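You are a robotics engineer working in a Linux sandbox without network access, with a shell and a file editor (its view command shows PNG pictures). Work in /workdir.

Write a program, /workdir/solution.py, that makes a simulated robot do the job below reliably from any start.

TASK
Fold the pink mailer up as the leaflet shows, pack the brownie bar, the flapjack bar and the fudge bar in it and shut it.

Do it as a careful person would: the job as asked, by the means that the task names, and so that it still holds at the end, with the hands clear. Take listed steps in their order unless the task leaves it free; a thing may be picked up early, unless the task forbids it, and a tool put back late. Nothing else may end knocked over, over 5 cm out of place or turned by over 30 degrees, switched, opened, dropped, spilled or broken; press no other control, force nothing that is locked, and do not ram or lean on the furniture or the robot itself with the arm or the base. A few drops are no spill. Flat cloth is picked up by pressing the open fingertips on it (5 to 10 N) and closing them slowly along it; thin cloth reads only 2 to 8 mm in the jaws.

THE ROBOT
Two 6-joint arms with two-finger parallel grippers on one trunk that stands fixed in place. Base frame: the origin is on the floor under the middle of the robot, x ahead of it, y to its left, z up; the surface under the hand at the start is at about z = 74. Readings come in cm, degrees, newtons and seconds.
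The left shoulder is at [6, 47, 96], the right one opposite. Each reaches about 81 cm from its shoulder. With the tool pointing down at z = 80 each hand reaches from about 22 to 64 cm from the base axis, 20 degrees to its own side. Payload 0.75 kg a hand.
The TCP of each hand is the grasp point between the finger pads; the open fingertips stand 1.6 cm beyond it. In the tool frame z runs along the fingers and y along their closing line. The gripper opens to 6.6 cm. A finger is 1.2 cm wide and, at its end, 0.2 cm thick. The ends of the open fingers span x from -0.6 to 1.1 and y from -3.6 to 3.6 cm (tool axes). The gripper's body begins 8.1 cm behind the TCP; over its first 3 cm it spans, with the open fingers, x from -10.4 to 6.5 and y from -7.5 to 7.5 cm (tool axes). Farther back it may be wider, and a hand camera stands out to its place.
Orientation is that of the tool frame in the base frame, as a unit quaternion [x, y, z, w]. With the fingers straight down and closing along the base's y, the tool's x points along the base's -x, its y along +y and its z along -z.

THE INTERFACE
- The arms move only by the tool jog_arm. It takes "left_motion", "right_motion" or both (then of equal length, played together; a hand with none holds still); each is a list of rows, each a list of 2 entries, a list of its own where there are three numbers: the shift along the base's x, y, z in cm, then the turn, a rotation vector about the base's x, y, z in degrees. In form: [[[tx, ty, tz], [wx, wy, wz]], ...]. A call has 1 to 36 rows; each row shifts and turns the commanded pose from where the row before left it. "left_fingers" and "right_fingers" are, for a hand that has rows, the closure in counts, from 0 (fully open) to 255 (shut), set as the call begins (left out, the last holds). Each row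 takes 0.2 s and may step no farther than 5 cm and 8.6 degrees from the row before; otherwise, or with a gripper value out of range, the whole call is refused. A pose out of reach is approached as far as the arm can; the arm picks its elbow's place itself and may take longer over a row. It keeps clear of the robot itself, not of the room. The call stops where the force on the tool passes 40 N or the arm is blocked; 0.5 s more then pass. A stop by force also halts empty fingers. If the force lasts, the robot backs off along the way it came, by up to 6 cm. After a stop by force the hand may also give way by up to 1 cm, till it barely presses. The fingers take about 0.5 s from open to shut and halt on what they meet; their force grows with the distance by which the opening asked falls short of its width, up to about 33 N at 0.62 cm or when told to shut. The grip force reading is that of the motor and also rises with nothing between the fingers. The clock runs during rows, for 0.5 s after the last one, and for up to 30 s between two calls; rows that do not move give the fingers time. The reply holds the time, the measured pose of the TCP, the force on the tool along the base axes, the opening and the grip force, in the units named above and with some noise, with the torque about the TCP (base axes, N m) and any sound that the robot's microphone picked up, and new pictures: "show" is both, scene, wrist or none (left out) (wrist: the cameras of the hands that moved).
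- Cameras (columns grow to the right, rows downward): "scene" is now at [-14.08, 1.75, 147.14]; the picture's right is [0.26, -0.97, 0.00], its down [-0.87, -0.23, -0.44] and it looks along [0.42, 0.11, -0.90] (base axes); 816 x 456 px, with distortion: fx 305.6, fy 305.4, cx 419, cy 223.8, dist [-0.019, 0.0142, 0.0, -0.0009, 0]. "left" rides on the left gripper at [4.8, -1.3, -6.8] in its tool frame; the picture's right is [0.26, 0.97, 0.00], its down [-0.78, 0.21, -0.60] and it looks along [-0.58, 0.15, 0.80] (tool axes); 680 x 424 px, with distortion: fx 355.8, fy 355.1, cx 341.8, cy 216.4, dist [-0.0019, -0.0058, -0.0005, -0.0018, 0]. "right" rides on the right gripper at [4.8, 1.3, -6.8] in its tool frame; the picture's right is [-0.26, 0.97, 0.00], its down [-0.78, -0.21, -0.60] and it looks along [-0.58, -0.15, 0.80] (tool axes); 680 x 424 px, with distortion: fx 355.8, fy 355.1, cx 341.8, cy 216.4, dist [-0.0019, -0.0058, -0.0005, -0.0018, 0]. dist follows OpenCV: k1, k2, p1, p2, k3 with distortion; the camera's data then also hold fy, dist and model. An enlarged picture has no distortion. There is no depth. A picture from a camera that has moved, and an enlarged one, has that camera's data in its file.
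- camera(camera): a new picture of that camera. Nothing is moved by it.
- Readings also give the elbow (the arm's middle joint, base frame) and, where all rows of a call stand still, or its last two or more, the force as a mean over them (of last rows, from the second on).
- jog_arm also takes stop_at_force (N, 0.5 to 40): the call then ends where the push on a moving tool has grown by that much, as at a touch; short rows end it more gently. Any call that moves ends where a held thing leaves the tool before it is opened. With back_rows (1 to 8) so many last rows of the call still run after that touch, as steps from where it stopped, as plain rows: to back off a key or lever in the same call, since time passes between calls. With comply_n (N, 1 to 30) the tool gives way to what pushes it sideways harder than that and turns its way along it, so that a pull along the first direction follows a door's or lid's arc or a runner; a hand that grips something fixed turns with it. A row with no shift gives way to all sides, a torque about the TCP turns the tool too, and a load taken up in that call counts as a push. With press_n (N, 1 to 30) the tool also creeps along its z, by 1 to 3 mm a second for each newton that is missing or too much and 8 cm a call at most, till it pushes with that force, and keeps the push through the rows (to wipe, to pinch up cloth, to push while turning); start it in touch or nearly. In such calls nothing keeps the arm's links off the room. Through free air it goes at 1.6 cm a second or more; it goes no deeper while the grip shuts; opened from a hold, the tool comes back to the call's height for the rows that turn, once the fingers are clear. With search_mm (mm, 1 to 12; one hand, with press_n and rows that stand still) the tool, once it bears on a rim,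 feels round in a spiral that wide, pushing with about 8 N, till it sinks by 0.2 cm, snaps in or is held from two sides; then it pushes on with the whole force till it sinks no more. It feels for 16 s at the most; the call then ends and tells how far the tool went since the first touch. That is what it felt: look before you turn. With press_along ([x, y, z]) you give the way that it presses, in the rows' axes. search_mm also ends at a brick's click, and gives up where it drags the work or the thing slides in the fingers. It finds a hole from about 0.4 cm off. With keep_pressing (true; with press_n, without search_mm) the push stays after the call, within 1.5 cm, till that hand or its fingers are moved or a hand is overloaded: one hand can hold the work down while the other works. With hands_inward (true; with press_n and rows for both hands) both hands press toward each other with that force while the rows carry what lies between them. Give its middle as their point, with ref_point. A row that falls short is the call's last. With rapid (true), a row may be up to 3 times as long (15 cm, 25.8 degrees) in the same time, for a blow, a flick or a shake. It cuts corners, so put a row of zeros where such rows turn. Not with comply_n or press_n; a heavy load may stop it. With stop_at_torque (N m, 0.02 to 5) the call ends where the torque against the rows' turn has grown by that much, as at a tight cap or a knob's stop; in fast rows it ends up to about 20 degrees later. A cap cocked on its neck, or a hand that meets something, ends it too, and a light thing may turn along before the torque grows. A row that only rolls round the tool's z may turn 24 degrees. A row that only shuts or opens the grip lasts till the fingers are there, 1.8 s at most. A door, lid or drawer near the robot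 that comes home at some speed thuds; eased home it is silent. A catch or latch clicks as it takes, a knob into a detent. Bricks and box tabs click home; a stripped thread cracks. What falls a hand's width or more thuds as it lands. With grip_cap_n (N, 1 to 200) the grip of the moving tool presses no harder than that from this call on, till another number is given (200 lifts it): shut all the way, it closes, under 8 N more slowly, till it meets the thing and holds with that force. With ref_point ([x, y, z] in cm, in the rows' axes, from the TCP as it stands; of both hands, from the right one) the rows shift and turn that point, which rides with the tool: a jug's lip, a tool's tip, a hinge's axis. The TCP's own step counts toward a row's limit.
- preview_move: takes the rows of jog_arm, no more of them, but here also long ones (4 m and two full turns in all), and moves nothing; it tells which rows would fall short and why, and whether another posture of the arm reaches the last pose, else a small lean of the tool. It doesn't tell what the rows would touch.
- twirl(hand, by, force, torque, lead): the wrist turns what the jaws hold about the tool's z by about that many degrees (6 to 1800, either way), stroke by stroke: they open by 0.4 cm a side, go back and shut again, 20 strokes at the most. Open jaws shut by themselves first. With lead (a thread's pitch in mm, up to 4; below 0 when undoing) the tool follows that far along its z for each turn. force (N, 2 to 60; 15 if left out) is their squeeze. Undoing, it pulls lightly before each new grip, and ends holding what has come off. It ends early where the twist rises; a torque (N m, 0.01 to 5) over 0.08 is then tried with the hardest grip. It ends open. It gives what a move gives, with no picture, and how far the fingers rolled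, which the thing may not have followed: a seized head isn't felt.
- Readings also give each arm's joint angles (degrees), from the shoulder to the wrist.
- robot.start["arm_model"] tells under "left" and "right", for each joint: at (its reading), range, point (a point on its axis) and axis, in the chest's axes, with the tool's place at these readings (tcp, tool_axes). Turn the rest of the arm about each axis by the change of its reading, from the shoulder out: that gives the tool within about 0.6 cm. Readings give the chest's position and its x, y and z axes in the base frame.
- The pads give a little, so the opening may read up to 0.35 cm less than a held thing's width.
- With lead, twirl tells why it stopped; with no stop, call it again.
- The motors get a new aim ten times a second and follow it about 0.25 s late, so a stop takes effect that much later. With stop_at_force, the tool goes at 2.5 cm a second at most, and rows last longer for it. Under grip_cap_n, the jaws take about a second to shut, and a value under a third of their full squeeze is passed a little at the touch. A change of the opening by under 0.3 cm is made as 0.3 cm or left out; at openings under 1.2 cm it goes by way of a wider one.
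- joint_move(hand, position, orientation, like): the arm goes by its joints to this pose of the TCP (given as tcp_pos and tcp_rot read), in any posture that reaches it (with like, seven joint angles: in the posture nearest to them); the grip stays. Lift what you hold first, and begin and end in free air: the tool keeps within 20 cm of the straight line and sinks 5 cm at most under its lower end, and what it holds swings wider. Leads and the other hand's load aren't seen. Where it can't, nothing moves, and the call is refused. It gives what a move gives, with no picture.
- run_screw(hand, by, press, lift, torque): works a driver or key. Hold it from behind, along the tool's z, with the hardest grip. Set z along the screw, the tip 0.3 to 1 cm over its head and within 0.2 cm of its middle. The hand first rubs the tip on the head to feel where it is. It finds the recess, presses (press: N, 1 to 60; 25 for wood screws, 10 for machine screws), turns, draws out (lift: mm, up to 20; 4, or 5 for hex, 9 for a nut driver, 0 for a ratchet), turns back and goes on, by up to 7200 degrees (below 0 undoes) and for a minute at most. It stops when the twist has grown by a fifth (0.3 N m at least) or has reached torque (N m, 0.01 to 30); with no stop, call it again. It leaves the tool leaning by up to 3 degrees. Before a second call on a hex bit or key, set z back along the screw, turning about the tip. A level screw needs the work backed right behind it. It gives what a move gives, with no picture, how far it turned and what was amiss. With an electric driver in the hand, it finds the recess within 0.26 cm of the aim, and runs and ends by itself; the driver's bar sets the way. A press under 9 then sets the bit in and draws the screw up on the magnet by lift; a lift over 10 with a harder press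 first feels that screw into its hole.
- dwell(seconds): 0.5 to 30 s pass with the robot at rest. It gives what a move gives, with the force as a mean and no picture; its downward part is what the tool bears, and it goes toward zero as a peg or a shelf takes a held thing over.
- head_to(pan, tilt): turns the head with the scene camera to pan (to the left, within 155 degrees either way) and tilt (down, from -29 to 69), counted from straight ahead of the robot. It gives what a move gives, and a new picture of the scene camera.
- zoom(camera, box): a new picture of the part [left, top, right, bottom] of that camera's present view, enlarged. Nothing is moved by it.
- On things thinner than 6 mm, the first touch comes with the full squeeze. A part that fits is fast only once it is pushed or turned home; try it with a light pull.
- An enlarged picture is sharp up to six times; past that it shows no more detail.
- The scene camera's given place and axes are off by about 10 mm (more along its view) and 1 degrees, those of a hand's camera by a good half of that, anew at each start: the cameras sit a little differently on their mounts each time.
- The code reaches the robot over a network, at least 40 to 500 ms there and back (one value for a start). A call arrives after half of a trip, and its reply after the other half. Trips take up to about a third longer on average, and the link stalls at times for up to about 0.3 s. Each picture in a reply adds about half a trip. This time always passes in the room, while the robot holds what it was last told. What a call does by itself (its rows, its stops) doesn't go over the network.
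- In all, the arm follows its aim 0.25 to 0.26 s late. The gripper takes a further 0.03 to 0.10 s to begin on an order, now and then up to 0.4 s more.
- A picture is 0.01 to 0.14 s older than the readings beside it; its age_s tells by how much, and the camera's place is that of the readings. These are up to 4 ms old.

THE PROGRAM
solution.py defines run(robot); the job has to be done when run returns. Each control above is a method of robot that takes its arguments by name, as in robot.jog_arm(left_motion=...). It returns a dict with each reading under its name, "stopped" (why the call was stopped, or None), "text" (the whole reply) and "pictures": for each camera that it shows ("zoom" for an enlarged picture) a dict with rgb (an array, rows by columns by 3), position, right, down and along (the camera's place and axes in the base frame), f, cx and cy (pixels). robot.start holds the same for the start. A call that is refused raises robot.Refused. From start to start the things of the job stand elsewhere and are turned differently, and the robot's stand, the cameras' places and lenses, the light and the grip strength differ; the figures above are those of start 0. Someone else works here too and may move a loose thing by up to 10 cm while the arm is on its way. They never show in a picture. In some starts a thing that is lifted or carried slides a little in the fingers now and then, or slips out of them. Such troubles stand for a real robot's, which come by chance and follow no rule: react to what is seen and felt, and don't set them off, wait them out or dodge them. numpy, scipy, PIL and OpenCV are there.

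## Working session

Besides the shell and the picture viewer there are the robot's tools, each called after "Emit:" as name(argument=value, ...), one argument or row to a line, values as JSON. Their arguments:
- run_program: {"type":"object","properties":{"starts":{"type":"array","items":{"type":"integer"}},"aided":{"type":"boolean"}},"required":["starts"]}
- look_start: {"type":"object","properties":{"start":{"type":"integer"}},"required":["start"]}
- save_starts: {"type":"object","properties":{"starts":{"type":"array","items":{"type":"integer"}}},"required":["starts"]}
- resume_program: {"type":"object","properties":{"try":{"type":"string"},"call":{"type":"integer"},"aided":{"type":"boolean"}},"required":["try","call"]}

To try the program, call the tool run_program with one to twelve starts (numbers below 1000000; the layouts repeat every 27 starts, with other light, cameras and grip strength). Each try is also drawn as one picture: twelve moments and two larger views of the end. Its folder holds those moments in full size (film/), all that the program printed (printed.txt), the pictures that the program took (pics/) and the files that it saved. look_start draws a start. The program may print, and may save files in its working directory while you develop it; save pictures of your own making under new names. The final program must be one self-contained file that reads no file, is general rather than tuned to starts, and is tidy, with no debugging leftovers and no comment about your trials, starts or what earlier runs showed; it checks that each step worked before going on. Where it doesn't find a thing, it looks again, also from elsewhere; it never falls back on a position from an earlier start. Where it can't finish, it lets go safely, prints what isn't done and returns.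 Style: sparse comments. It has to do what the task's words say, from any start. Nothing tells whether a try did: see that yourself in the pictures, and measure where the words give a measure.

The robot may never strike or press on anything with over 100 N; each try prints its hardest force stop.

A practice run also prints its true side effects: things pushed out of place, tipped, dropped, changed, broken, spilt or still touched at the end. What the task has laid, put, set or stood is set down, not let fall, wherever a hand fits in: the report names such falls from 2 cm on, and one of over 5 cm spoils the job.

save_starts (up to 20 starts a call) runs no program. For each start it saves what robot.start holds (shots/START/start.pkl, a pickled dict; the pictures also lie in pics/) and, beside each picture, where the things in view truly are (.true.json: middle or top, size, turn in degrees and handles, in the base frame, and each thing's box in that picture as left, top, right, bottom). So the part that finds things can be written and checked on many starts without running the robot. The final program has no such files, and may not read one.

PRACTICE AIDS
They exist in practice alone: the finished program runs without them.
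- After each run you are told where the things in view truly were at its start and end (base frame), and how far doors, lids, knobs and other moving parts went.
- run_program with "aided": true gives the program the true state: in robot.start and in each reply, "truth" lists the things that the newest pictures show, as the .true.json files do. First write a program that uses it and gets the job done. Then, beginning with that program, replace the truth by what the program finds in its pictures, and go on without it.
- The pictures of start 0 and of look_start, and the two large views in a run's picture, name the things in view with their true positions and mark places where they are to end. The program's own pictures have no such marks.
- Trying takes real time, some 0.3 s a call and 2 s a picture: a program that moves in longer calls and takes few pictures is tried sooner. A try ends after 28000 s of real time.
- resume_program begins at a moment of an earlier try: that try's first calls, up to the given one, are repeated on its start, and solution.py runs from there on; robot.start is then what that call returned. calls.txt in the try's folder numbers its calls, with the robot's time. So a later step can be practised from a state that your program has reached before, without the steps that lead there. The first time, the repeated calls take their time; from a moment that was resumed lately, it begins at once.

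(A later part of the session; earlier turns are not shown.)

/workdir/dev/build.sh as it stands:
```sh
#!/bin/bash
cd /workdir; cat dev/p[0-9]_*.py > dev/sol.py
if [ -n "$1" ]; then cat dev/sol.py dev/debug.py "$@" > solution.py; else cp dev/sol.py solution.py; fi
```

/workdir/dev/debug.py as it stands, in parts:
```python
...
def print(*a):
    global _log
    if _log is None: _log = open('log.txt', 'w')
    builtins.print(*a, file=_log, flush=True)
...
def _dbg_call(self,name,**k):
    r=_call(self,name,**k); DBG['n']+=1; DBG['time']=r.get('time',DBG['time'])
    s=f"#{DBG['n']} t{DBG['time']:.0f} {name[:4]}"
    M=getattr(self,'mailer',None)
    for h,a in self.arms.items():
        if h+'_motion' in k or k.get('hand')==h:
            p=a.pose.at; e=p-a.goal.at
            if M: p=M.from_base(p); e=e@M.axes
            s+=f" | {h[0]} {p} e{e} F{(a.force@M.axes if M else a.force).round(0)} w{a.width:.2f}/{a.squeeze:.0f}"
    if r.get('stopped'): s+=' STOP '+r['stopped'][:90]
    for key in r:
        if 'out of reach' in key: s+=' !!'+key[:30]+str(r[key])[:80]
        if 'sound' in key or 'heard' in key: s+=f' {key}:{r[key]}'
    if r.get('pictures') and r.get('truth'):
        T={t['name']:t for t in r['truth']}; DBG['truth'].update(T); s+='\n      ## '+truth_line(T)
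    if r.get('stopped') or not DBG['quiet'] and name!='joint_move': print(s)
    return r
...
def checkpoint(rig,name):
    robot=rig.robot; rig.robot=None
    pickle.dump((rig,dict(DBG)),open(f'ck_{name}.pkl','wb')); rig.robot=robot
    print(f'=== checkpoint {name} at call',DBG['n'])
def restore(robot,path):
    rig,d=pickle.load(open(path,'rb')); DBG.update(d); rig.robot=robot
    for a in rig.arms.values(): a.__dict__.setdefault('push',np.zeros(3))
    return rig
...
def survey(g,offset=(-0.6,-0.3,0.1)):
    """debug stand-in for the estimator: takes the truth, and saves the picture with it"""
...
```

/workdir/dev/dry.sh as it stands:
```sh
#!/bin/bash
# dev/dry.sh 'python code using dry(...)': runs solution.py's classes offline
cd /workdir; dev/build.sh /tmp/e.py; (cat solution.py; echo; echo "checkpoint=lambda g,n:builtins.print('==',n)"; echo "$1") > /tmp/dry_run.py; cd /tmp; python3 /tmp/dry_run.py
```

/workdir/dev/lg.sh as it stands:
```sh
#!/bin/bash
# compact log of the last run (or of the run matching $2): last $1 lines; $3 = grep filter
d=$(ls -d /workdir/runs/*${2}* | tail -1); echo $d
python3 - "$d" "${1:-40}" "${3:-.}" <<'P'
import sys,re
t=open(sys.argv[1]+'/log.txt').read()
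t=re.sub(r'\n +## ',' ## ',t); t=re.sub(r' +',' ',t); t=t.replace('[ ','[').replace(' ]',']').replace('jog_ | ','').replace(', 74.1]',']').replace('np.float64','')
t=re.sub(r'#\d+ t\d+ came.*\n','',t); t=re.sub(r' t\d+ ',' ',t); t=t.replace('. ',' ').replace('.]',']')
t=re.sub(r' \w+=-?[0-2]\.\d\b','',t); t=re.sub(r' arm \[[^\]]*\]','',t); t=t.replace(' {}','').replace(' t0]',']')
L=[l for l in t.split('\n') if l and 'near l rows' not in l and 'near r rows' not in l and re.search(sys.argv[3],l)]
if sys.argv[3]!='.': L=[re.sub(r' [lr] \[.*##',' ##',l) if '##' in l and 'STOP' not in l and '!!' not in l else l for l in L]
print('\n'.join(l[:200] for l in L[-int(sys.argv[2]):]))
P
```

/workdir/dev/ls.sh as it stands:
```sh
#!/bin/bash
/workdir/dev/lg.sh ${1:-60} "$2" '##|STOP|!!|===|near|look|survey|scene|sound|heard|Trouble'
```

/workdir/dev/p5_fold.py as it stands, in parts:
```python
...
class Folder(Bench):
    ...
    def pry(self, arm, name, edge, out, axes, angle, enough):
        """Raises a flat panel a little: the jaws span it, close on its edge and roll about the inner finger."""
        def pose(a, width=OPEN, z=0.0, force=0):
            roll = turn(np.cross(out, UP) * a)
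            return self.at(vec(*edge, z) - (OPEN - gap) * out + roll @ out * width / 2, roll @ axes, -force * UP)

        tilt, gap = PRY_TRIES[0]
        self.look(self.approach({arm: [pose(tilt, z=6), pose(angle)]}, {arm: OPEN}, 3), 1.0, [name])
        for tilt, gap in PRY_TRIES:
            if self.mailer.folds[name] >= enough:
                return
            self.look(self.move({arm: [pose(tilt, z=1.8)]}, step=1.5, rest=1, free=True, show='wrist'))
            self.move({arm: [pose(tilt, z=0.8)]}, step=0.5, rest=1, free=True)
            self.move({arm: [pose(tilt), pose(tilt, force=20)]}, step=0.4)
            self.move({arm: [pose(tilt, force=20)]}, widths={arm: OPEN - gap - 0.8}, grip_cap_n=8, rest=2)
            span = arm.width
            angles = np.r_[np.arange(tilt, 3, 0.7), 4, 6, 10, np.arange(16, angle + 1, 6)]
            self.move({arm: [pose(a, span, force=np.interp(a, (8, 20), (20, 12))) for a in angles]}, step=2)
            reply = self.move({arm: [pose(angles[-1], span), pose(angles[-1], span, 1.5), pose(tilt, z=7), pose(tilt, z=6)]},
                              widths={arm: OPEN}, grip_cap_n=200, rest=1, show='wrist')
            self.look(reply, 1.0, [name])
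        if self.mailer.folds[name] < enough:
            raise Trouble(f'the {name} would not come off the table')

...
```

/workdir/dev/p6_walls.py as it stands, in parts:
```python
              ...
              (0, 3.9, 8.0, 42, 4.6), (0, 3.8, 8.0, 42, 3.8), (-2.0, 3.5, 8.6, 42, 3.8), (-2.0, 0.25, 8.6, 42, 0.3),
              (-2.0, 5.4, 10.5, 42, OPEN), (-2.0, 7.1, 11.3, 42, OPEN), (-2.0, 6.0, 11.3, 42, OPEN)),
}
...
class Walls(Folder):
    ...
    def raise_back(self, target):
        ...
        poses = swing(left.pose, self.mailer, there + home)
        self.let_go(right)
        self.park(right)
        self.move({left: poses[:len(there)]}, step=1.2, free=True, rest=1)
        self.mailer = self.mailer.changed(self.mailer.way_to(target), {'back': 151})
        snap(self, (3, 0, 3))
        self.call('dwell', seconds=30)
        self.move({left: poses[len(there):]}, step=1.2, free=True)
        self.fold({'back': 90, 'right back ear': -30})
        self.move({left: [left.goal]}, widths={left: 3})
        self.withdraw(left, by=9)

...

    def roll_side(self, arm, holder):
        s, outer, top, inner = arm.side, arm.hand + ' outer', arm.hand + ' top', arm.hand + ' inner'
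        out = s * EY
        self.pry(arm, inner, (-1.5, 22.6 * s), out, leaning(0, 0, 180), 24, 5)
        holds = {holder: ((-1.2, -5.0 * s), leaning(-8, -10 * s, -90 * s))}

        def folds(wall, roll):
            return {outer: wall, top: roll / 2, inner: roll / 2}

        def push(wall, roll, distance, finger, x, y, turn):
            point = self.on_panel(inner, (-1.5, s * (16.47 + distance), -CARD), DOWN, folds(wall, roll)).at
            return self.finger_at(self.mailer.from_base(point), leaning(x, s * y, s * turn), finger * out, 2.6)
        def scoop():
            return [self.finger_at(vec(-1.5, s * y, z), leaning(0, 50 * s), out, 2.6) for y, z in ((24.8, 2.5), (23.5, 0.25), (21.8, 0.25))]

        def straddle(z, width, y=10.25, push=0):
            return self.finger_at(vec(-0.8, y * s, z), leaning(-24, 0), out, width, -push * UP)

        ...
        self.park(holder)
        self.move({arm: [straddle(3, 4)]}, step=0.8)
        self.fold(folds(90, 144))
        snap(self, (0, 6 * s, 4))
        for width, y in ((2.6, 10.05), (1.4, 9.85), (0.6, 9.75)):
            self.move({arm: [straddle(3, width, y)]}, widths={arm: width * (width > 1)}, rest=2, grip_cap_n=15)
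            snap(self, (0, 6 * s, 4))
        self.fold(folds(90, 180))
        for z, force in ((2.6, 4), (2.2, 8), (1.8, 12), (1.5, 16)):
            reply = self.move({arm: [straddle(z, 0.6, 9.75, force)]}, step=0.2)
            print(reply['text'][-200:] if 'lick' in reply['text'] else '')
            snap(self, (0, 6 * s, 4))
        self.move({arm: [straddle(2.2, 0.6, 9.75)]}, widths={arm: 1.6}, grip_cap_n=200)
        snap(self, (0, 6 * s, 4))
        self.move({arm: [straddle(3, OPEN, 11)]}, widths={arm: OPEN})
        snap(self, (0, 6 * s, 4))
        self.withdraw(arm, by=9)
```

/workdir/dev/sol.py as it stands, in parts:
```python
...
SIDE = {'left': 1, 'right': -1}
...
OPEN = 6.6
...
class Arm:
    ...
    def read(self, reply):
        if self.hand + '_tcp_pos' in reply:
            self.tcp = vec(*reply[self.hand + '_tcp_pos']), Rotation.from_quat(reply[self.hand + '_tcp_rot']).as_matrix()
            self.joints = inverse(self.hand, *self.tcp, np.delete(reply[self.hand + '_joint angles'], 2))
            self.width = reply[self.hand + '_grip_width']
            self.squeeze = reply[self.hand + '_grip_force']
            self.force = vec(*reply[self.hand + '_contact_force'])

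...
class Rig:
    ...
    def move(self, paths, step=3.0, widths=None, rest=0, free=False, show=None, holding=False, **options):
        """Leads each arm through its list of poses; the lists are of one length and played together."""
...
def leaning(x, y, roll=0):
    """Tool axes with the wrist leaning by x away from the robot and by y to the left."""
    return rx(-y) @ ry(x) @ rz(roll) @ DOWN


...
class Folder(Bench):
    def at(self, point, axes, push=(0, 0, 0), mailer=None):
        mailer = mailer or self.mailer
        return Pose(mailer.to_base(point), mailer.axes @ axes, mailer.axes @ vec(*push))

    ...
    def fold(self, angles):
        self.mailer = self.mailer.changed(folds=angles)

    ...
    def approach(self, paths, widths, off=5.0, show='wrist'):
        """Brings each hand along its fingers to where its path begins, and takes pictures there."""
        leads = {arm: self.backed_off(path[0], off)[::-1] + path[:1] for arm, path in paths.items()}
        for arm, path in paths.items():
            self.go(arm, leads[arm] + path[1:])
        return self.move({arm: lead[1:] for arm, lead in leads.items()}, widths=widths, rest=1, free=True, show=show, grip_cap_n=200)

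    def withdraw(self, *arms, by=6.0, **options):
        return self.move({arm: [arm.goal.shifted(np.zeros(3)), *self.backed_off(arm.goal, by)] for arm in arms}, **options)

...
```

Emit:
resume_program(
  try="035_start26",
  call=77,
  aided=true,
)

```text
start 26: the program crashed; ended at 652 s after 186 calls; force stops 0; side effects: none; picture: runs/048_start26/film.png
truly, at the start (base frame, cm): pink mailer middle [31.5, -3.0, 74.1], turned -87.0 degrees; brownie bar middle [32.6, 32.6, 74.9], turned 144.0 degrees; pink mailer inside top [31.9, -2.9, 74.2], turned -87.0 degrees; flapjack bar middle [30.5, -34.2, 74.8], turned 31.0 degrees; fudge bar middle [51.3, -31.8, 74.8], turned 109.0 degrees; pink mailer left outer wall middle [30.9, 9.8, 74.1], turned to 0.0 degrees (shut 90.0, open 0.0); pink mailer left back ear middle [40.1, 9.5, 74.1], turned to 0.0 degrees (shut 90.0, open 0.0); pink mailer left wall top middle [30.7, 13.2, 74.1], turned to 0.0 degrees (shut 90.0, open 0.0); pink mailer left inner wall middle [30.6, 16.6, 74.1], turned to 0.0 degrees (shut 90.0, open 0.0); pink mailer back wall middle [40.8, -2.5, 74.1], turned to -0.0 degrees (shut 90.0, open 0.0); pink mailer left front ear middle [21.8, 8.6, 74.1], turned to -0.0 degrees (shut 90.0, open 0.0); pink mailer left lid wing middle [49.6, 9.1, 74.1], turned to 0.0 degrees (shut 90.0, open 0.0); pink mailer right inner wall middle [32.5, -22.6, 74.1], turned to 0.0 degrees (shut 90.0, open 0.0); pink mailer right wall top middle [32.3, -19.2, 74.1], turned to 0.0 degrees (shut 90.0, open 0.0); pink mailer front wall middle [22.3, -3.4, 74.1], turned to 0.0 degrees (shut 90.0, open 0.0); pink mailer right outer wall middle [32.2, -15.7, 74.1], turned to 0.0 degrees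 (shut 90.0, open 0.0)
truly, at the end (base frame, cm): pink mailer middle [41.9, 0.6, 74.1], turned -90.0 degrees; brownie bar middle [32.6, 32.6, 74.9], turned 144.0 degrees; pink mailer inside top [42.3, 0.6, 74.2], turned -90.0 degrees; flapjack bar middle [30.5, -34.2, 74.8], turned 31.0 degrees; fudge bar middle [51.3, -31.8, 74.8], turned 109.0 degrees; pink mailer right lid wing middle [49.0, -10.7, 86.6], turned to 0.0 degrees (shut 90.0, open 0.0); pink mailer right inner wall middle [41.7, -19.1, 74.1], turned to 0.0 degrees (shut 90.0, open 0.0); pink mailer left lid wing middle [49.1, 11.7, 86.6], turned to 1.7 degrees (shut 90.0, open 0.0); pink mailer right wall top middle [41.7, -15.7, 74.1], turned to 0.3 degrees (shut 90.0, open 0.0); pink mailer tuck flap middle [49.8, 0.5, 95.3], turned to 0.1 degrees (shut 90.0, open 0.0); pink mailer left inner wall middle [42.0, 20.2, 74.5], turned to 5.6 degrees (shut 90.0, open 0.0); pink mailer right front ear middle [38.5, -9.0, 77.1], turned to 85.0 degrees (shut 90.0, open 0.0); pink mailer right outer wall middle [41.8, -12.2, 74.1], turned to -0.0 degrees (shut 90.0, open 0.0); pink mailer right back ear middle [45.5, -8.8, 77.4], turned to 90.6 degrees (shut 90.0, open 0.0); pink mailer left wall top middle [42.0, 16.8, 74.1], turned to -0.3 degrees (shut 90.0, open 0.0); pink mailer lid middle [49.1, 0.5, 86.4], turned to 0.8 degrees (shut 90.0, open 0.0)
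truly, parts that move: pink mailer left outer wall turns from 90 (shut) to 0 (open) degrees: 0 at the start, -1.3 to 1.6 on the way, 0.4 at the end; pink mailer left back ear turns from 90 (shut) to 0 (open) degrees: 0 at the start, -32.2 to 172 on the way, 90.6 at the end; pink mailer left wall top turns from 90 (shut) to 0 (open) degrees: 0 at the start, -0.5 to 1.1 on the way, -0.3 at the end; pink mailer left inner wall turns from 90 (shut) to 0 (open) degrees: 0 at the start, 0 to 22.8 on the way, 5.6 at the end; pink mailer back wall turns from 90 (shut) to 0 (open) degrees: -0 at the start, -0 to 147.4 on the way, 84.5 at the end; pink mailer left front ear turns from 90 (shut) to 0 (open) degrees: -0 at the start, -56.4 to 172 on the way, 88.5 at the end; pink mailer left lid wing turns from 90 (shut) to 0 (open) degrees: 0 at the start, -15.2 to 31.7 on the way, 1.7 at the end; pink mailer right inner wall turns from 90 (shut) to 0 (open) degrees: 0 at the start, 0 to 0.1 on the way, 0 at the end
Traceback (most recent call last):
  File "solution.py", line 1332, in run
    steps(g)
    ~~~~~^^^
  File "solution.py", line 1327, in steps
    g.roll_side(L,R); g.survey(sp|{'left outer':(30,95),'left top':(0,100),'left inner':(30,120)},[{'left outer':50,'left top':35,'left inner':70},{'left top':90,'left inner':90}])
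                      ~~~~~~~~^^^^^^^^^^^^^^^^^^^^^^^^^^^^^^^^^^^^^^^^^^^^^^^^^^^^^^^^^^^^^^^^^^^^^^^^^^^^^^^^^^^^^^^^^^^^^^^^^^^^^^^^^^^^^^^^^^^^^^^^^^^^^^^^^^^^^^^^^^^^^^^^^^^^^^
  File "solution.py", line 784, in survey
    raise Trouble('the mailer does not look as it should')
sol_dbg.Trouble: the mailer does not look as it should
```

```bash
cd /workdir; dev/ls.sh 120 048_start26 | cut -c1-200
```

```text
/workdir/runs/048_start26
#79 head ## [[27.7, 3.2] 5] 
#80 zoom ## [[27.7, 3.2] 5] 
 scene [-2.51 -0.14 -0.04 -0.11 -0.27 0.09] [160 0]
#82 ## [[27.7, 3.2] 5] 
 look [-0.11 0.51 -1.16] [33 0] {'left wing': (-4.1)} [27.13 3.81 3.96]
#83 ## [[27.7, 3.2] 5] 
 look [0.03 0.09 -0.24] [33 0] [27.16 3.9 3.72]
#88 ## [[28.0, 2.9] 5] lw=10
 look [0.41 -0.72 0.66] [33 0] {'left wing': (8.1)} [27.57 3.17 4.38]
#93 ## [[28.0, 2.9] 5] lw=10
 look [-0.23 -0.32 0.9] [53 11] {'left wing': (14.3)} [27.34 2.85 5.28]
#105 zoom ## [[41.2, 1.2] 0] B=147 Lid=3.0 lbe=-32 rbe=-12 lw=-15
#111 zoom ## [[40.7, 1.3] -1] rbe=-9.7
 survey [40.05 1.39 -1.54] off [-0.65 0.09 -0.54] (161, 31) B:89 F:0 lbe:-6 lfe:0 rbe:-11 rfe:1
=== checkpoint c at call 111
#114 ## [[40.7, 1.3] -1] B=87 lbe=-6.4
 look [0.04 -0.26 0.03] [45 0] {'front': (0.8)} [40.1 1.12 -1.51]
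#115 ## [[40.7, 1.3] -1] B=87 lbe=-6.4
 look [-0 -0.23 0.13] [23 0] [40.1 0.89 -1.38]
#120 ## [[40.7, 1.3] -1] F=5.0 B=87 lbe=-6.4
 look [-0.02 0.13 -0.14] [43 0] {'front': (4.9)} [40.08 1.02 -1.52]
#121 ## [[40.7, 1.3] -1] F=5.0 B=87 lbe=-6.4
 look [-0 -0.13 -0.01] [23 0] [40.08 0.89 -1.53]
#126 ## [[40.6, 1.3] -1] F=8.0 B=86 lbe=-6.4
 look [-0.09 0.2 0.11] [45 0] {'front': (7.6)} [39.99 1.09 -1.42]
#129 ## [[40.6, 1.3] -1] F=8.0 B=86 rbe=-9.7
 look [-0.04 0.02 0.01] [58 0] {'front': (8.1), 'back': (88.8)} [39.96 1.12 -1.41]
#133 zoom ## [[40.8, 1.4] -2] F=152 B=86 lfe=-28 rfe=-28 rbe=-9.7
#140 zoom ## [[40.7, 1.2] -3]
 survey [40.09 1.24 -3.03] off [-0.61 0.04 -0.03] (196, 20) B:86 F:94 lbe:-7 lfe:-33 rbe:-11 rfe:-33
=== checkpoint d at call 140
#154 zoom ## [[40.5, 1.3] -2] lfe=-31 rfe=-31 rbe=-9.6
 survey [39.93 1.42 -2.02] off [-0.57 0.12 -0.02] (198, 32) B:87 F:94 lbe:91 lfe:-34 rbe:-11 rfe:-32
#167 zoom ## [[41.0, 1.4] -3] lfe=93 rfe=-31 lbe=91 rbe=-9.6
 survey [40.45 1.5 -3.68] off [-0.55 0.1 -0.68] (192, 34) B:87 F:84 lbe:92 lfe:95 rbe:-10 rfe:-32
#182 zoom ## [[40.9, 1.5] -5] F=85 lfe=93 lbe=91
 survey [40.26 1.55 -4.77] off [-0.64 0.05 0.23] (204, 38) B:89 F:84 lbe:92 lfe:95 rbe:91 rfe:-32
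#192 zoom ## [[41.8, 0.1] -3] lfe=93 rfe=-31 lbe=91 rbe=91
 survey [41.2 0.2 -3.01] off [-0.6 0.1 -0.01] (198, 25) B:87 F:84 lbe:92 lfe:95 rbe:90 rfe:-32
#206 zoom ## [[42.3, 0.1] -1] F=78 lfe=93 rfe=85 lbe=91
 survey [41.67 0.23 -1.25] off [-0.63 0.13 -0.25] (198, 17) B:86 F:77 lbe:92 lfe:95 rbe:90 rfe:84
=== checkpoint f at call 206
#209 ## [[42.3, 0.1] -1] F=78 B=85 lfe=93 rfe=85 lbe=91
 look [-0.13 0.05 0.13] [14 0] {'left inner': (2.1)} [41.55 0.28 -1.12]
#210 ## [[42.3, 0.1] -1] F=78 B=85 lfe=93 rfe=85 lbe=91
 look [0.09 -0.04 0.23] [19 0] [41.64 0.23 -0.89]
#215 ## [[42.4, 0.0] -1] F=78 B=85 lfe=93 rfe=85 lbe=91
 look [0.02 -0.1 -0.2] [12 1] {'left inner': (0.4)} [41.66 0.14 -1.09]
#216 ## [[42.4, 0.0] -1] F=78 B=85 lfe=93 rfe=85 lbe=91
 look [0.03 -0 0.13] [19 0] [41.7 0.14 -0.96]
#221 ## [[42.5, 0.0] 0] F=78 B=85 lfe=93 rfe=85 lbe=91 li=4.9
 look [0.02 -0.03 0.21] [15 0] {'left inner': (5.2)} [41.72 0.1 -0.75]
#227 ## [[42.5, 0.0] 0] F=78 B=85 rfe=85 rbe=91 li=4.9
 look [0.2 0.04 -0.38] [28 0] {'left inner': (3.7)} [41.92 0.14 -1.14]
#235 zoom ## [[42.5, 0.0] 0] F=78 B=85 lfe=93 rfe=85 lbe=91 rbe=91
#239 zoom ## [[42.5, 0.0] 0] F=78 B=85 lfe=93 rfe=85 lbe=91 rbe=91 li=5.6
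#241 zoom ## [[42.5, 0.0] 0] F=78 B=85 lfe=93 rfe=85 lbe=91 rbe=91 li=5.6
#243 zoom ## [[42.5, 0.0] 0] F=78 B=85 lfe=93 rfe=85 lbe=91 rbe=91 li=5.6
#245 zoom ## [[42.4, 0.1] -1] F=78 B=85 lfe=89 rfe=85 lbe=91 rbe=91 li=5.6
#247 zoom ## [[42.4, 0.2] -1] F=79 B=85 lfe=88 rfe=85 lbe=91 rbe=91 li=5.6
#249 zoom ## [[42.0, 0.4] -1] F=88 B=85 lfe=88 rfe=85 lbe=91 rbe=91 li=5.6
#251 zoom ## [[41.9, 0.5] 0] F=92 B=85 lfe=88 rfe=85 lbe=91 rbe=91 li=5.6
#253 zoom ## [[41.9, 0.5] 0] F=92 B=85 lfe=88 rfe=85 lbe=91 rbe=91 li=5.6
#255 zoom ## [[41.9, 0.6] 0] F=92 B=84 lfe=88 rfe=85 lbe=91 rbe=91 li=5.6
#257 zoom ## [[41.9, 0.6] 0] F=92 B=84 lfe=88 rfe=85 lbe=91 rbe=91 li=5.6
#260 zoom ## [[41.9, 0.6] 0] rfe=85 rbe=91 li=5.6
 survey [41.21 0.6 -0.68] off [-0.69 -0 -0.68] (157, 62) B:86 F:91 lbe:91 lfe:-5 rbe:90 rfe:84 lo:30 lt:0 li:30
#261 zoom ## [[41.9, 0.6] 0] rfe=85 rbe=91 li=5.6
 survey [41.21 0.58 -0.62] off [-0.69 -0.02 -0.62] (158, 60) B:86 F:91 lbe:91 lfe:-3 rbe:91 rfe:85 lo:30 lt:0 li:30
#262 head ## [[41.9, 0.6] 0] rfe=85 rbe=91 li=5.6
#263 zoom ## [[41.9, 0.6] 0] rfe=85 rbe=91 li=5.6
 survey [48 -1.86 87.27] off [6.1 -2.46 87.27] (53, 151) B:76 F:16 lbe:-44 lfe:25 rbe:17 rfe:41 lo:30 lt:22 li:31
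```

```bash
cd /workdir; dev/lg.sh 400 048_start26 | cut -c1-200 | awk '/^#(15[5-9]|16[0-7]|19[3-9]|20[0-6]|21[0-9]|22[0-9]|23[0-5]) /'
```

```text
#157 l [-12.99 15.84 4.34] e[0.01 -0.08 -0.34] F[-4 4 6] w4.61/0 | r [-0.07 -14.08 2.56] e[-0.07 -0.08 0.06] F[-6 -6 5] w0.00/25
#158 r [0.11 -13.88 0.06] e[0.11 0.12 -0.04] F[-7 -7 16] w0.00/24
#159 l [-4.73 9.82 2.23] e[-0.08 0.47 0.2] F[-7 6 4] w4.61/0
#160 l [-4.32 7.24 2.93] e[0.34 -0.11 0.3] F[-3 4 -3] w3.81/0
#161 l [-5.34 7.1 2.98] e[0.82 -0.25 0.4] F[9 -4 -0] w0.49/8
#162 l [-3.41 7.11 5.44] e[0.25 -0.24 0.07] F[10 -5 -6] w6.60/0
#163 l [-6.67 15.92 14.77] e[0.27 -0.25 0.38] F[9 -2 -5] w6.60/0
#164 r [-3.11 -17.58 8.27] e[-0.11 0.03 -0.39] F[9 6 -5] w0.00/24
#167 zoom ## [[41.0, 1.4] -3] lfe=93 rfe=-31 lbe=91 rbe=-9.6
#196 l [0.01 13.98 2.27] e[0.01 -0.02 -0.23] F[-8 5 4] w0.00/23 | r [-13.37 -15.95 3.51] e[-0.19 -0.02 -0.38] F[-3 -4 5] w4.64/0
#197 l [0.09 13.86 0.1] e[0.09 -0.14 -0] F[-5 3 14] w0.00/24
#198 r [-4.45 -9.56 2.27] e[0.2 -0.21 0.24] F[-5 -6 5] w4.64/0
#199 r [-4.53 -7.59 2.62] e[0.14 -0.24 -0.01] F[-5 -7 3] w3.84/1
#200 r [-5.62 -7.53 2.57] e[0.55 -0.18 -0] F[9 8 1] w0.48/6
#201 r [-3.74 -7.6 4.85] e[-0.08 -0.25 -0.51] F[8 6 -6] w6.58/0
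#202 r [-7.1 -16.51 13.94] e[-0.16 -0.08 -0.45] F[8 4 -5] w6.56/0
#203 l [-3.02 17.29 8.77] e[-0.03 -0.05 0.11] F[11 -3 -5] w0.00/23
#206 zoom ## [[42.3, 0.1] -1] F=78 lfe=93 rfe=85 lbe=91
#210 l [-1.67 19.36 2.02] e[-0.17 -0.24 0.29] F[2 -2 4] w6.60/0 ## [[42.3, 0.1] -1] F=78 B=85 lfe=93 rfe=85 lbe=91
#211 l [-1.75 19.58 0.63] e[-0.25 -0.02 -0.09] F[-3 3 3] w6.60/0
#212 l [-1.78 19.66 -0] e[-0.28 0.06 0.07] F[1 1 24] w6.51/0
#213 l [-1.8 19.57 -0.01] e[-0.3 -0.03 0.07] F[-5 5 23] w6.27/9
#214 l [-1.77 19.03 1.18] e[-0.27 -0.18 0.01] F[-6 5 11] w5.63/0
#215 l [-1.56 19.7 5.81] e[-0.06 0.1 -0.11] F[3 -3 3] w6.60/0 ## [[42.4, 0.0] -1] F=78 B=85 lfe=93 rfe=85 lbe=91
#216 l [-1.57 19.65 1.54] e[-0.07 0.1 -0.17] F[0 1 4] w6.60/0 ## [[42.4, 0.0] -1] F=78 B=85 lfe=93 rfe=85 lbe=91
#217 l [-1.53 19.56 0.8] e[-0.03 0.01 0.09] F[2 -1 4] w6.60/0
#218 l [-1.47 19.63 -0.03] e[0.03 0.08 0.06] F[-3 2 26] w6.58/0
#219 l [-1.46 19.46 -0.05] e[0.04 -0.09 0.04] F[-5 3 22] w6.26/6
#220 l [-1.41 19.21 1.27] e[0.09 0.06 0.1] F[-5 7 14] w6.07/6
#221 l [-1.31 19.69 5.76] e[0.19 0.14 -0.14] F[1 -2 5] w6.56/0 ## [[42.5, 0.0] 0] F=78 B=85 lfe=93 rfe=85 lbe=91 li=4.9
#227 l [-1.54 23.9 3.2] e[-0.04 -0.01 -0.36] F[-7 1 5] w6.56/0 | r [-0.62 -4.9 2.57] e[0.58 0.1 0.07] F[-7 -9 4] w0.00/24 ## [[42.5, 0.0] 0] F=78 B=85 rfe=85 rbe=91 li=4.9
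#228 r [-0.79 -4.96 0.06] e[0.41 0.04 -0.04] F[-3 -4 19] w0.00/24
#229 l [-1.71 23.99 3.47] e[-0.21 0.08 -0.09] F[-8 1 4] w2.57/0
#230 l [-1.53 20.45 3.84] e[-0.03 0.15 0.1] F[8 -1 -8] w2.57/0
#231 l [-2.57 7.86 12.15] e[-0.1 0.12 -0.07] F[-8 6 2] w2.57/0
#232 l [-1.49 6.69 8.21] e[0.01 0.08 0.19] F[-6 11 2] w2.57/0
#233 l [-0.69 8.11 7.31] e[0.11 -0.06 -0.19] F[7 -12 -5] w3.98/0
#234 l [-0.73 8.14 5.52] e[0.07 -0.03 0.22] F[2 -2 4] w3.98/0
#235 zoom ## [[42.5, 0.0] 0] F=78 B=85 lfe=93 rfe=85 lbe=91 rbe=91
```

```bash
cd /workdir; cat dev/p2_vision.py
```

```text
# ---------------------------------------------------------------- pictures

class Lens:
    """A camera's place (its axes are right, down and along) and its projection."""

    def __init__(self, position, axes, focal, centre, dist):
        self.position, self.axes, self.focal, self.centre, self.dist = position, axes, focal, centre, dist

    @staticmethod
    def of(pic):
        axes = Rotation.from_matrix(np.c_[pic['right'], pic['down'], pic['along']]).as_matrix()
        dist = pic.get('dist')
        return Lens(vec(*pic['position']), axes, vec(pic['f'], pic.get('fy') or pic['f']),
                    vec(pic['cx'], pic['cy']), np.zeros(5) if dist is None else vec(*dist))

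    def placed(self, position, axes):
        return Lens(position, axes, self.focal, self.centre, self.dist)

    def nudged(self, x):
        return self.placed(self.position + x[:3], turn(x[3:6]) @ self.axes)

    def depth(self, points):
        return (points - self.position) @ self.axes[:, 2]

    def project(self, points):
        p = (np.atleast_2d(points) - self.position) @ self.axes
        x, y = np.clip(p[:, :2] / np.maximum(p[:, 2:], 0.5), -50, 50).T
        k1, k2, p1, p2, k3 = self.dist
        r2 = np.minimum(x * x + y * y, 3.0)
        gain = 1 + r2 * (k1 + r2 * (k2 + r2 * k3))
        bent = np.c_[x * gain + 2 * p1 * x * y + p2 * (r2 + 2 * x * x), y * gain + p1 * (r2 + 2 * y * y) + 2 * p2 * x * y]
        return bent * self.focal + self.centre

    def on_level(self, pixels, z):
        """Where the rays through these pixels meet the height z."""
        K = np.array([[self.focal[0], 0, self.centre[0]], [0, self.focal[1], self.centre[1]], [0, 0, 1]])
        xy = cv2.undistortPoints(np.asarray(pixels, float).reshape(-1, 1, 2), K, self.dist).reshape(-1, 2)
        rays = np.c_[xy, np.ones(len(xy))] @ self.axes.T
        return self.position + rays * ((z - self.position[2]) / np.minimum(rays[:, 2:], -1e-3))


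def ramp(v, low, high):
    return np.clip((v - low) / (high - low), 0, 1)


class Picture:
    """A picture with maps of what looks like pink card, like wood and like the black robot."""

    def __init__(self, pic):
        self.rgb = np.asarray(pic['rgb'])
        self.lens = Lens.of(pic)
        self.size = vec(*self.rgb.shape[1::-1])
        smooth = cv2.GaussianBlur(self.rgb.astype(np.float32), (0, 0), 0.9)
        log = np.log(smooth + 8)
        self.red, self.blue = log[..., 0] - log[..., 1], log[..., 2] - log[..., 1]
        self.bright = smooth.max(2)
        self.pink = ramp(self.blue, -0.3, -0.14) * ramp(self.red, 0.08, 0.15) * ramp(self.bright, 55, 85)
        self.wood = ramp(-self.blue, 0.16, 0.26) * ramp(self.bright, 45, 70)

    def inside(self, pixels, margin=3):
        return ((pixels > margin) & (pixels < self.size - 1 - margin)).all(-1)


def sample(image, pixels):
    return map_coordinates(image, [pixels[..., 1], pixels[..., 0]], order=1, mode='nearest')


def fill(shape, lens, polygons):
    mask = np.zeros(shape, np.uint8)
    for polygon in polygons:
        if lens.depth(polygon).min() > 1:
            cv2.fillPoly(mask, [np.round(lens.project(polygon) * 8).astype(np.int32)], 255, shift=3)
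    return mask


def open_rim(picture, lens, mailer):
    """The rim points that should show against the table: their indices, pixels, normals and pixels to the cm."""
    points, outward = mailer.rim(lens.position)
    along = np.roll(points, -1, 0) - points
    along = np.where(np.abs((outward * np.roll(outward, -1, 0)).sum(1, keepdims=True)) > 0.9999,
                     along, points - np.roll(points, 1, 0))
    pixels = lens.project(points)
    tangent = lens.project(points + 0.05 * along) - pixels
    normal = np.c_[-tangent[:, 1], tangent[:, 0]] / (np.linalg.norm(tangent, axis=1, keepdims=True) + 1e-9)
    normal *= np.sign((normal * (lens.project(points + 0.05 * outward) - pixels)).sum(1, keepdims=True))
    mask = fill(picture.pink.shape, lens, mailer.outlines().values())
    scale = lens.focal[0] / np.maximum(lens.depth(points), 1)
    clear = (0.3 * scale).clip(3, 12)[:, None]
    free = (sample(mask, pixels + normal * clear) == 0) & (sample(mask, pixels + normal * 2 * clear) == 0)
    index = np.flatnonzero(free & picture.inside(pixels) & (lens.depth(points) > 3))
    return index, pixels[index], normal[index], scale[index]


def find_rim(picture, lens, mailer, reach):
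    """Finds the mailer's silhouette within reach (cm) of where it is expected.

    Returns the indices of the rim points that were found, their pixels, and normals as long as one over the tolerance.
    """
    index, pixels, normal, scale = open_rim(picture, lens, mailer)
    if not len(index):
        return index, pixels, normal
    reach = (reach * scale).clip(3, 140)[:, None]
    steps = np.arange(-int(reach.max()) - 10, reach.max() + 10.1, 0.5)
    line = pixels[:, None] + steps[:, None] * normal[:, None]
    pink = uniform_filter1d(sample(picture.pink, line), 5, axis=1)
    wood = uniform_filter1d(sample(picture.wood, line) * picture.inside(line, 1), 7, axis=1)
    score = (np.roll(pink, 4, 1) - np.roll(pink, -4, 1)) * np.roll(pink, 8, 1) * np.maximum(
        np.roll(wood, -8, 1), np.roll(wood, -14, 1))
    score *= (np.abs(steps) <= reach)
    best = (score * (1 - 0.4 * np.abs(steps) / reach)).argmax(1)
    rows = np.arange(len(index))
    window = np.clip(best[:, None] + np.arange(-5, 6), 0, len(steps) - 1)
    weight = score[rows[:, None], window].clip(0) ** 2 + 1e-9
    offset = (weight * steps[window]).sum(1, keepdims=True) / weight.sum(1, keepdims=True)
    good = score[rows, best] > 0.45
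    return index[good], (pixels + offset * normal)[good], (normal / np.maximum(reach / 4, 1))[good]


def agreement(picture, lens, mailer, within=0.25):
    """How many rim points show where they are expected, and how many plainly do not."""
    _, pixels, normal, scale = open_rim(picture, lens, mailer)
    step = normal * np.maximum(within * scale, 3)[:, None]
    seen = picture.inside(pixels + step) & picture.inside(pixels - step)
    (pink_in, wood_in), (pink_out, wood_out) = ((sample(picture.pink, p) > 0.5, sample(picture.wood, p) > 0.5)
                                                for p in (pixels - step, pixels + step))
    return vec((seen & pink_in & wood_out).sum(), (seen & (wood_in & wood_out | pink_in & pink_out)).sum())


def fit_rims(pictures, model, x, prior, reaches):
    """Fits x so that the mailer's silhouette matches in all pictures.

    model(x) gives a (lens, mailer) for each picture and prior(x) further residuals. Returns x
    and the counts of the rim points that agree and that do not.
    """
    for reach in reaches:
        found = [find_rim(picture, lens, mailer, reach) for picture, (lens, mailer) in zip(pictures, model(x))]

        def residuals(x):
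            miss = np.concatenate([((lens.project(mailer.rim(lens.position)[0][index]) - pixels) * normal).sum(1)
                                   for (lens, mailer), (index, pixels, normal) in zip(model(x), found)])
            return np.r_[np.sign(miss) * np.sqrt(np.log1p(miss * miss)), prior(x)]

        x = least_squares(residuals, x, max_nfev=12, xtol=1e-4, ftol=1e-4).x
    return x, sum(agreement(picture, *view) for picture, view in zip(pictures, model(x)))


def place_mailer(picture, mailer, reaches):
    x, counts = fit_rims([picture], lambda x: [(picture.lens, mailer.changed(x))], np.zeros(3), lambda x: x / 3, reaches)
    return mailer.changed(x), counts


def search_mailer(picture, lens, mailer, yaws):
    """Searches the whole table for the place where the mailer, folded as it is, covers most pink and least wood."""
    cell, corner, shape = 0.5, vec(-10, -70), (200, 280)
    grid = np.dstack([*(np.indices(shape) * cell + corner[:, None, None]), np.full(shape, TABLE)])
    pixels = lens.project(grid.reshape(-1, 3)).reshape(*shape, 2)
    evidence = ((sample(picture.pink, pixels) - sample(picture.wood, pixels)) * picture.inside(pixels)).astype(np.float32)
    best = -np.inf, mailer
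    for yaw in yaws:
        shadow = np.zeros((181, 181), np.uint8)
        for outline in Mailer(mailer.x, mailer.y, yaw, mailer.folds).outlines().values():
            rays = outline - lens.position
            cast = (lens.position + rays * (TABLE - lens.position[2]) / rays[:, 2:])[:, :2]
            cv2.fillPoly(shadow, [np.round(((cast - vec(mailer.x, mailer.y)) / cell + 90)[:, ::-1] * 8).astype(np.int32)], 1, shift=3)
        score = cv2.filter2D(evidence, -1, shadow / np.float32(shadow.sum()), borderType=cv2.BORDER_CONSTANT)
        if score.max() > best[0]:
            best = score.max(), Mailer(*(corner + cell * vec(*np.unravel_index(score.argmax(), shape))), yaw, mailer.folds)
    return best


class Likeness:
    """Tells how well a mailer matches a picture: by the pink that it covers and by the lines along its cut edges."""

    def __init__(self, picture, blur):
        self.picture, self.lens = picture, picture.lens
        self.evidence = picture.pink - picture.wood
        image = cv2.GaussianBlur(np.log(picture.rgb.astype(np.float32) + 20), (0, 0), 0.7)
        gx, gy = (cv2.Sobel(image, -1, *d) / 8 for d in ((1, 0), (0, 1)))
        xx, xy, yy = (cv2.GaussianBlur(g.mean(2), (0, 0), 1.0) for g in (gx * gx, gx * gy, gy * gy))
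        contrast = np.hypot(xx - yy, 2 * xy) + 1e-9
        white = cv2.dilate(ramp(cv2.morphologyEx(image[..., 1], cv2.MORPH_TOPHAT, np.ones((7, 7))), 0.06, 0.16), np.ones((3, 3)))
        strength = ramp(np.sqrt(contrast), 0.012, 0.04) * (cv2.erode(picture.bright, np.ones((9, 9))) > 45) * (0.6 + 2 * white) / contrast
        self.lines = [cv2.GaussianBlur(g * strength, (0, 0), blur) * np.hypot(1, blur / 1.7) for g in (xx - yy, 2 * xy)]

    def __call__(self, mailer):
        points, along = mailer.cuts(self.lens.position)
        pixels = self.lens.project(points)
        dx, dy = (self.lens.project(points + 0.7 * along) - pixels).T
        length = np.hypot(dx, dy) + 1e-9
        line = ((dy * dy - dx * dx) * sample(self.lines[0], pixels) - 2 * dx * dy * sample(self.lines[1], pixels)) / length ** 2
        covered = fill(self.evidence.shape, self.lens, mailer.outlines().values())
        return cv2.mean(self.evidence, covered)[0] * cv2.countNonZero(covered) + 4 * (
            (line.clip(0) - 0.25) * length * self.picture.inside(pixels)).sum()


def match_folds(picture, mailer, spans):
    """Searches the mailer's place close by, and each fold within its span of angles, for the best likeness."""
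    def best(candidates):
        return max(candidates, key=likeness)

    for blur, reach, wide in ((4, 1.6, True), (2, 0.6, True), (0.8, 0.2, False)):
        likeness = Likeness(picture, blur)
        for way in np.diag([1, 1, 4]):
            mailer = best(mailer.changed(way * d) for d in np.linspace(-reach, reach, 9))
        for name, (low, high) in spans.items():
            angles = np.arange(low, high + 1, 1.5 * blur) if wide else np.clip(mailer.folds[name] + np.arange(-4, 4.1, 0.8), low, high)
            mailer = best(mailer.changed(folds={name: angle}) for angle in [mailer.folds[name], *angles])
    return mailer


def finger_outline():
    """Points on the silhouette of the open fingers as a hand's camera sees it, with tangents."""
    points, tangents = [], []
    for s in (1, -1):
        corners = np.array([(1.47, 1.63, -1.9), (0.75, 0.16, 1.6), (0.75, 0, 1.6), (-0.25, 0, 1.6), (-1.46, 0.32, -1.9)])
        corners[:, 1] = s * (corners[:, 1] + OPEN / 2)
        for a, b, n in zip(corners, corners[1:], (10, 2, 8, 10)):
            points += [a + (b - a) * (k + 0.5) / n for k in range(n)]
            tangents += [s * (b - a)] * n
    return np.array(points), np.array(tangents)


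def fit_mount(picture, lens):
    """Corrects a hand camera's place in its tool frame by where the open fingers show."""
    points, tangents = finger_outline()

    def expected(lens):
        pixels = lens.project(points)
        t = lens.project(points + 0.01 * tangents) - pixels
        return pixels, np.c_[-t[:, 1], t[:, 0]] / np.linalg.norm(t, axis=1, keepdims=True)

    blurred = cv2.GaussianBlur(np.log(picture.bright + 25), (0, 0), 3)
    normal = expected(lens)[1]
    shifts = np.array(list(itertools.product(np.arange(-1.8, 1.9, 0.2), repeat=3)))
    pixels = lens.project((points - shifts[:, None]).reshape(-1, 3)).reshape(len(shifts), -1, 2)
    contrast = (sample(blurred, pixels + 7 * normal) - sample(blurred, pixels - 7 * normal)).mean(1)
    x = np.r_[shifts[contrast.argmax()], 0, 0, 0]
    for reach in (16, 10, 6, 4):
        pixels, normal = expected(lens.nudged(x))
        steps = np.arange(-reach, reach + 0.1, 0.25)
        slope = np.gradient(sample(picture.bright, pixels[:, None] + steps[:, None] * normal[:, None]), axis=1)
        slope = uniform_filter1d(slope, 5, axis=1)
        edge, seen = pixels + steps[slope.argmax(1), None] * normal, slope.max(1) > 1.2

        def residuals(x):
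            return np.r_[((lens.nudged(x).project(points) - edge) * normal).sum(1)[seen] / 0.5, x[:3] / 0.5, x[3:] / 0.4]

        result = least_squares(residuals, x, loss='soft_l1', f_scale=2)
        x = result.x
    return lens.nudged(x), int((np.abs(result.fun[:-6]) < 3).sum())
```

```bash
cd /workdir
python3 - <<'E'
p='/workdir/dev/p6_walls.py'; s=open(p).read()
s=s.replace('''    def roll_side(self, arm, holder):''','''    def square_wall(self, arm, end):
        """Draws a wall upright by sliding down its ear with a light pinch."""
        path = [self.at((1.4 if end == 'back' else -1.6, 9.35 * arm.side, z), leaning(-28, 0)) for z in (7.5, 3.6, 1.9)]
        self.approach({arm: path}, {arm: 3.5}, show=None)
        self.move({arm: path[1:2]}, step=1.5, free=True)
        self.move({arm: path[1:2]}, widths={arm: 0}, grip_cap_n=8, rest=2)
        self.move({arm: path[2:]}, step=0.5)
        self.move({arm: path[2:]}, widths={arm: 2.5}, grip_cap_n=200)
        self.fold({end: 90})
        self.withdraw(arm, by=8)

    def roll_side(self, arm, holder):''')
s=s.replace("out, leaning(0, 0, 180), 24, 5)","out, leaning(0, 0, 180), 34, 8)")
s=s.replace("(-2.0, 7.1, 11.3, 42, OPEN)","(-2.0, 7.9, 11.3, 42, OPEN)")
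s=s.replace("((24.8, 2.5), (23.5, 0.25), (21.8, 0.25))","((24.8, 2.5), (23.5, 0.2), (21.8, 0.2))")
s=s.replace("self.fold({'back': 90, 'right back ear': -30})","self.fold({'back': 90, 'right back ear': -10, 'left wing': 2})")
s=s.replace("""        for z, force in ((2.6, 4), (2.2, 8), (1.8, 12), (1.5, 16)):
            reply = self.move({arm: [straddle(z, 0.6, 9.75, force)]}, step=0.2)
            print(reply['text'][-200:] if 'lick' in reply['text'] else '')
""","""        for z, force in ((2.4, 6), (1.6, 14)):
            self.move({arm: [straddle(z, 0.6, 9.75, force)]}, step=0.2)
""")
open(p,'w').write(s)
p='/workdir/dev/debug.py'; s=open(p).read()
s=s.replace("    if r.get('pictures') and r.get('truth'):","    import re\n    for m in re.findall(r'[^\\n]*(?:lick|thud|crack|sound)[^\\n]*',r.get('text','')): s+=' HEARD '+m[:100]\n    if r.get('pictures') and r.get('truth'):")
open(p,'w').write(s)
E
sed -i 's/sound|heard/sound|heard|HEARD/' dev/ls.sh
cat > /tmp/e.py <<'E'

def steps(g):
    L,R=g.arms.values()
    sp={'back':(40,110),'front':(0,120)}
    for h in SIDE: sp|={h+' back ear':(-45,120),h+' front ear':(-45,120)}
    g.fold({'left wing':2})
    g.square_wall(L,'front'); g.survey(sp)
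    checkpoint(g,'f')
    g.roll_side(L,R); g.survey(sp|{'left outer':(0,95),'left top':(0,100),'left inner':(0,120)},[{'left outer':50,'left top':35,'left inner':70},{'left top':90,'left inner':90}])
    checkpoint(g,'g')
def run(robot):
    g=restore(robot,'../048_start26/ck_f.pkl'); g.__class__=Walls
    steps(g)
E
dev/dry.sh "g=dry(Walls,Mailer(41.6,0,-1,{'back':86,'front':78,'left back ear':91,'right back ear':91,'left front ear':91,'right front ear':91})); DBG['lim']=0.8; g.square_wall(g.arms['right'],'back'); steps(g)" 2>&1 | cut -c1-200
```

```text
   near r rows withdraw<square_wall B90 d405/r.wing=0.3 d405/lid=0.3
== f
   near l rows pry<roll_side B90 rail/l.front ear=0.3
   near l rows pry<roll_side B90 rail/l.front ear=0.4
   near l rows roll_side B90 rail/other=0.2
   near r rows let_go<roll_side B90 cam/other=-0.1
== g
```

```bash
cd /workdir; sed -i 's/leaning(0, 0, 180), 34, 8)/leaning(0, 0, 180), 28, 8)/; s/9.35 \* arm.side, z), leaning(-28, 0))/9.35 * arm.side, z), leaning(-33, 0))/' dev/p6_walls.py; sed -i 's/angles = np.r_\[np.arange(tilt, 3, 0.7), 4, 6, 10, np.arange(16, angle + 1, 6)\]/angles = np.r_[np.arange(tilt, 3, 0.7), 4, 6, np.linspace(10, angle, 4)]/' dev/p5_fold.py; sed -i 's/leaning(0, 0, 180), 28, 8)/leaning(0, 0, 180), 31, 8)/' dev/p6_walls.py
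dev/dry.sh "g=dry(Walls,Mailer(41.6,0,-1,{'back':86,'front':78,'left back ear':91,'right back ear':91,'left front ear':91,'right front ear':91})); DBG['lim']=0.8; g.square_wall(g.arms['right'],'back'); steps(g)" 2>&1 | cut -c1-200
```

```text
   near r rows square_wall B86 cam/front=0.7
   near r rows square_wall B86 cam/front=0.7
   near r rows withdraw<square_wall B90 cam/front=0.7
== f
   near l rows pry<roll_side B90 rail/l.front ear=0.3
   near l rows pry<roll_side B90 rail/l.front ear=0.5
   near l rows roll_side B90 rail/other=0.2
   near r rows let_go<roll_side B90 cam/other=-0.1
== g
```

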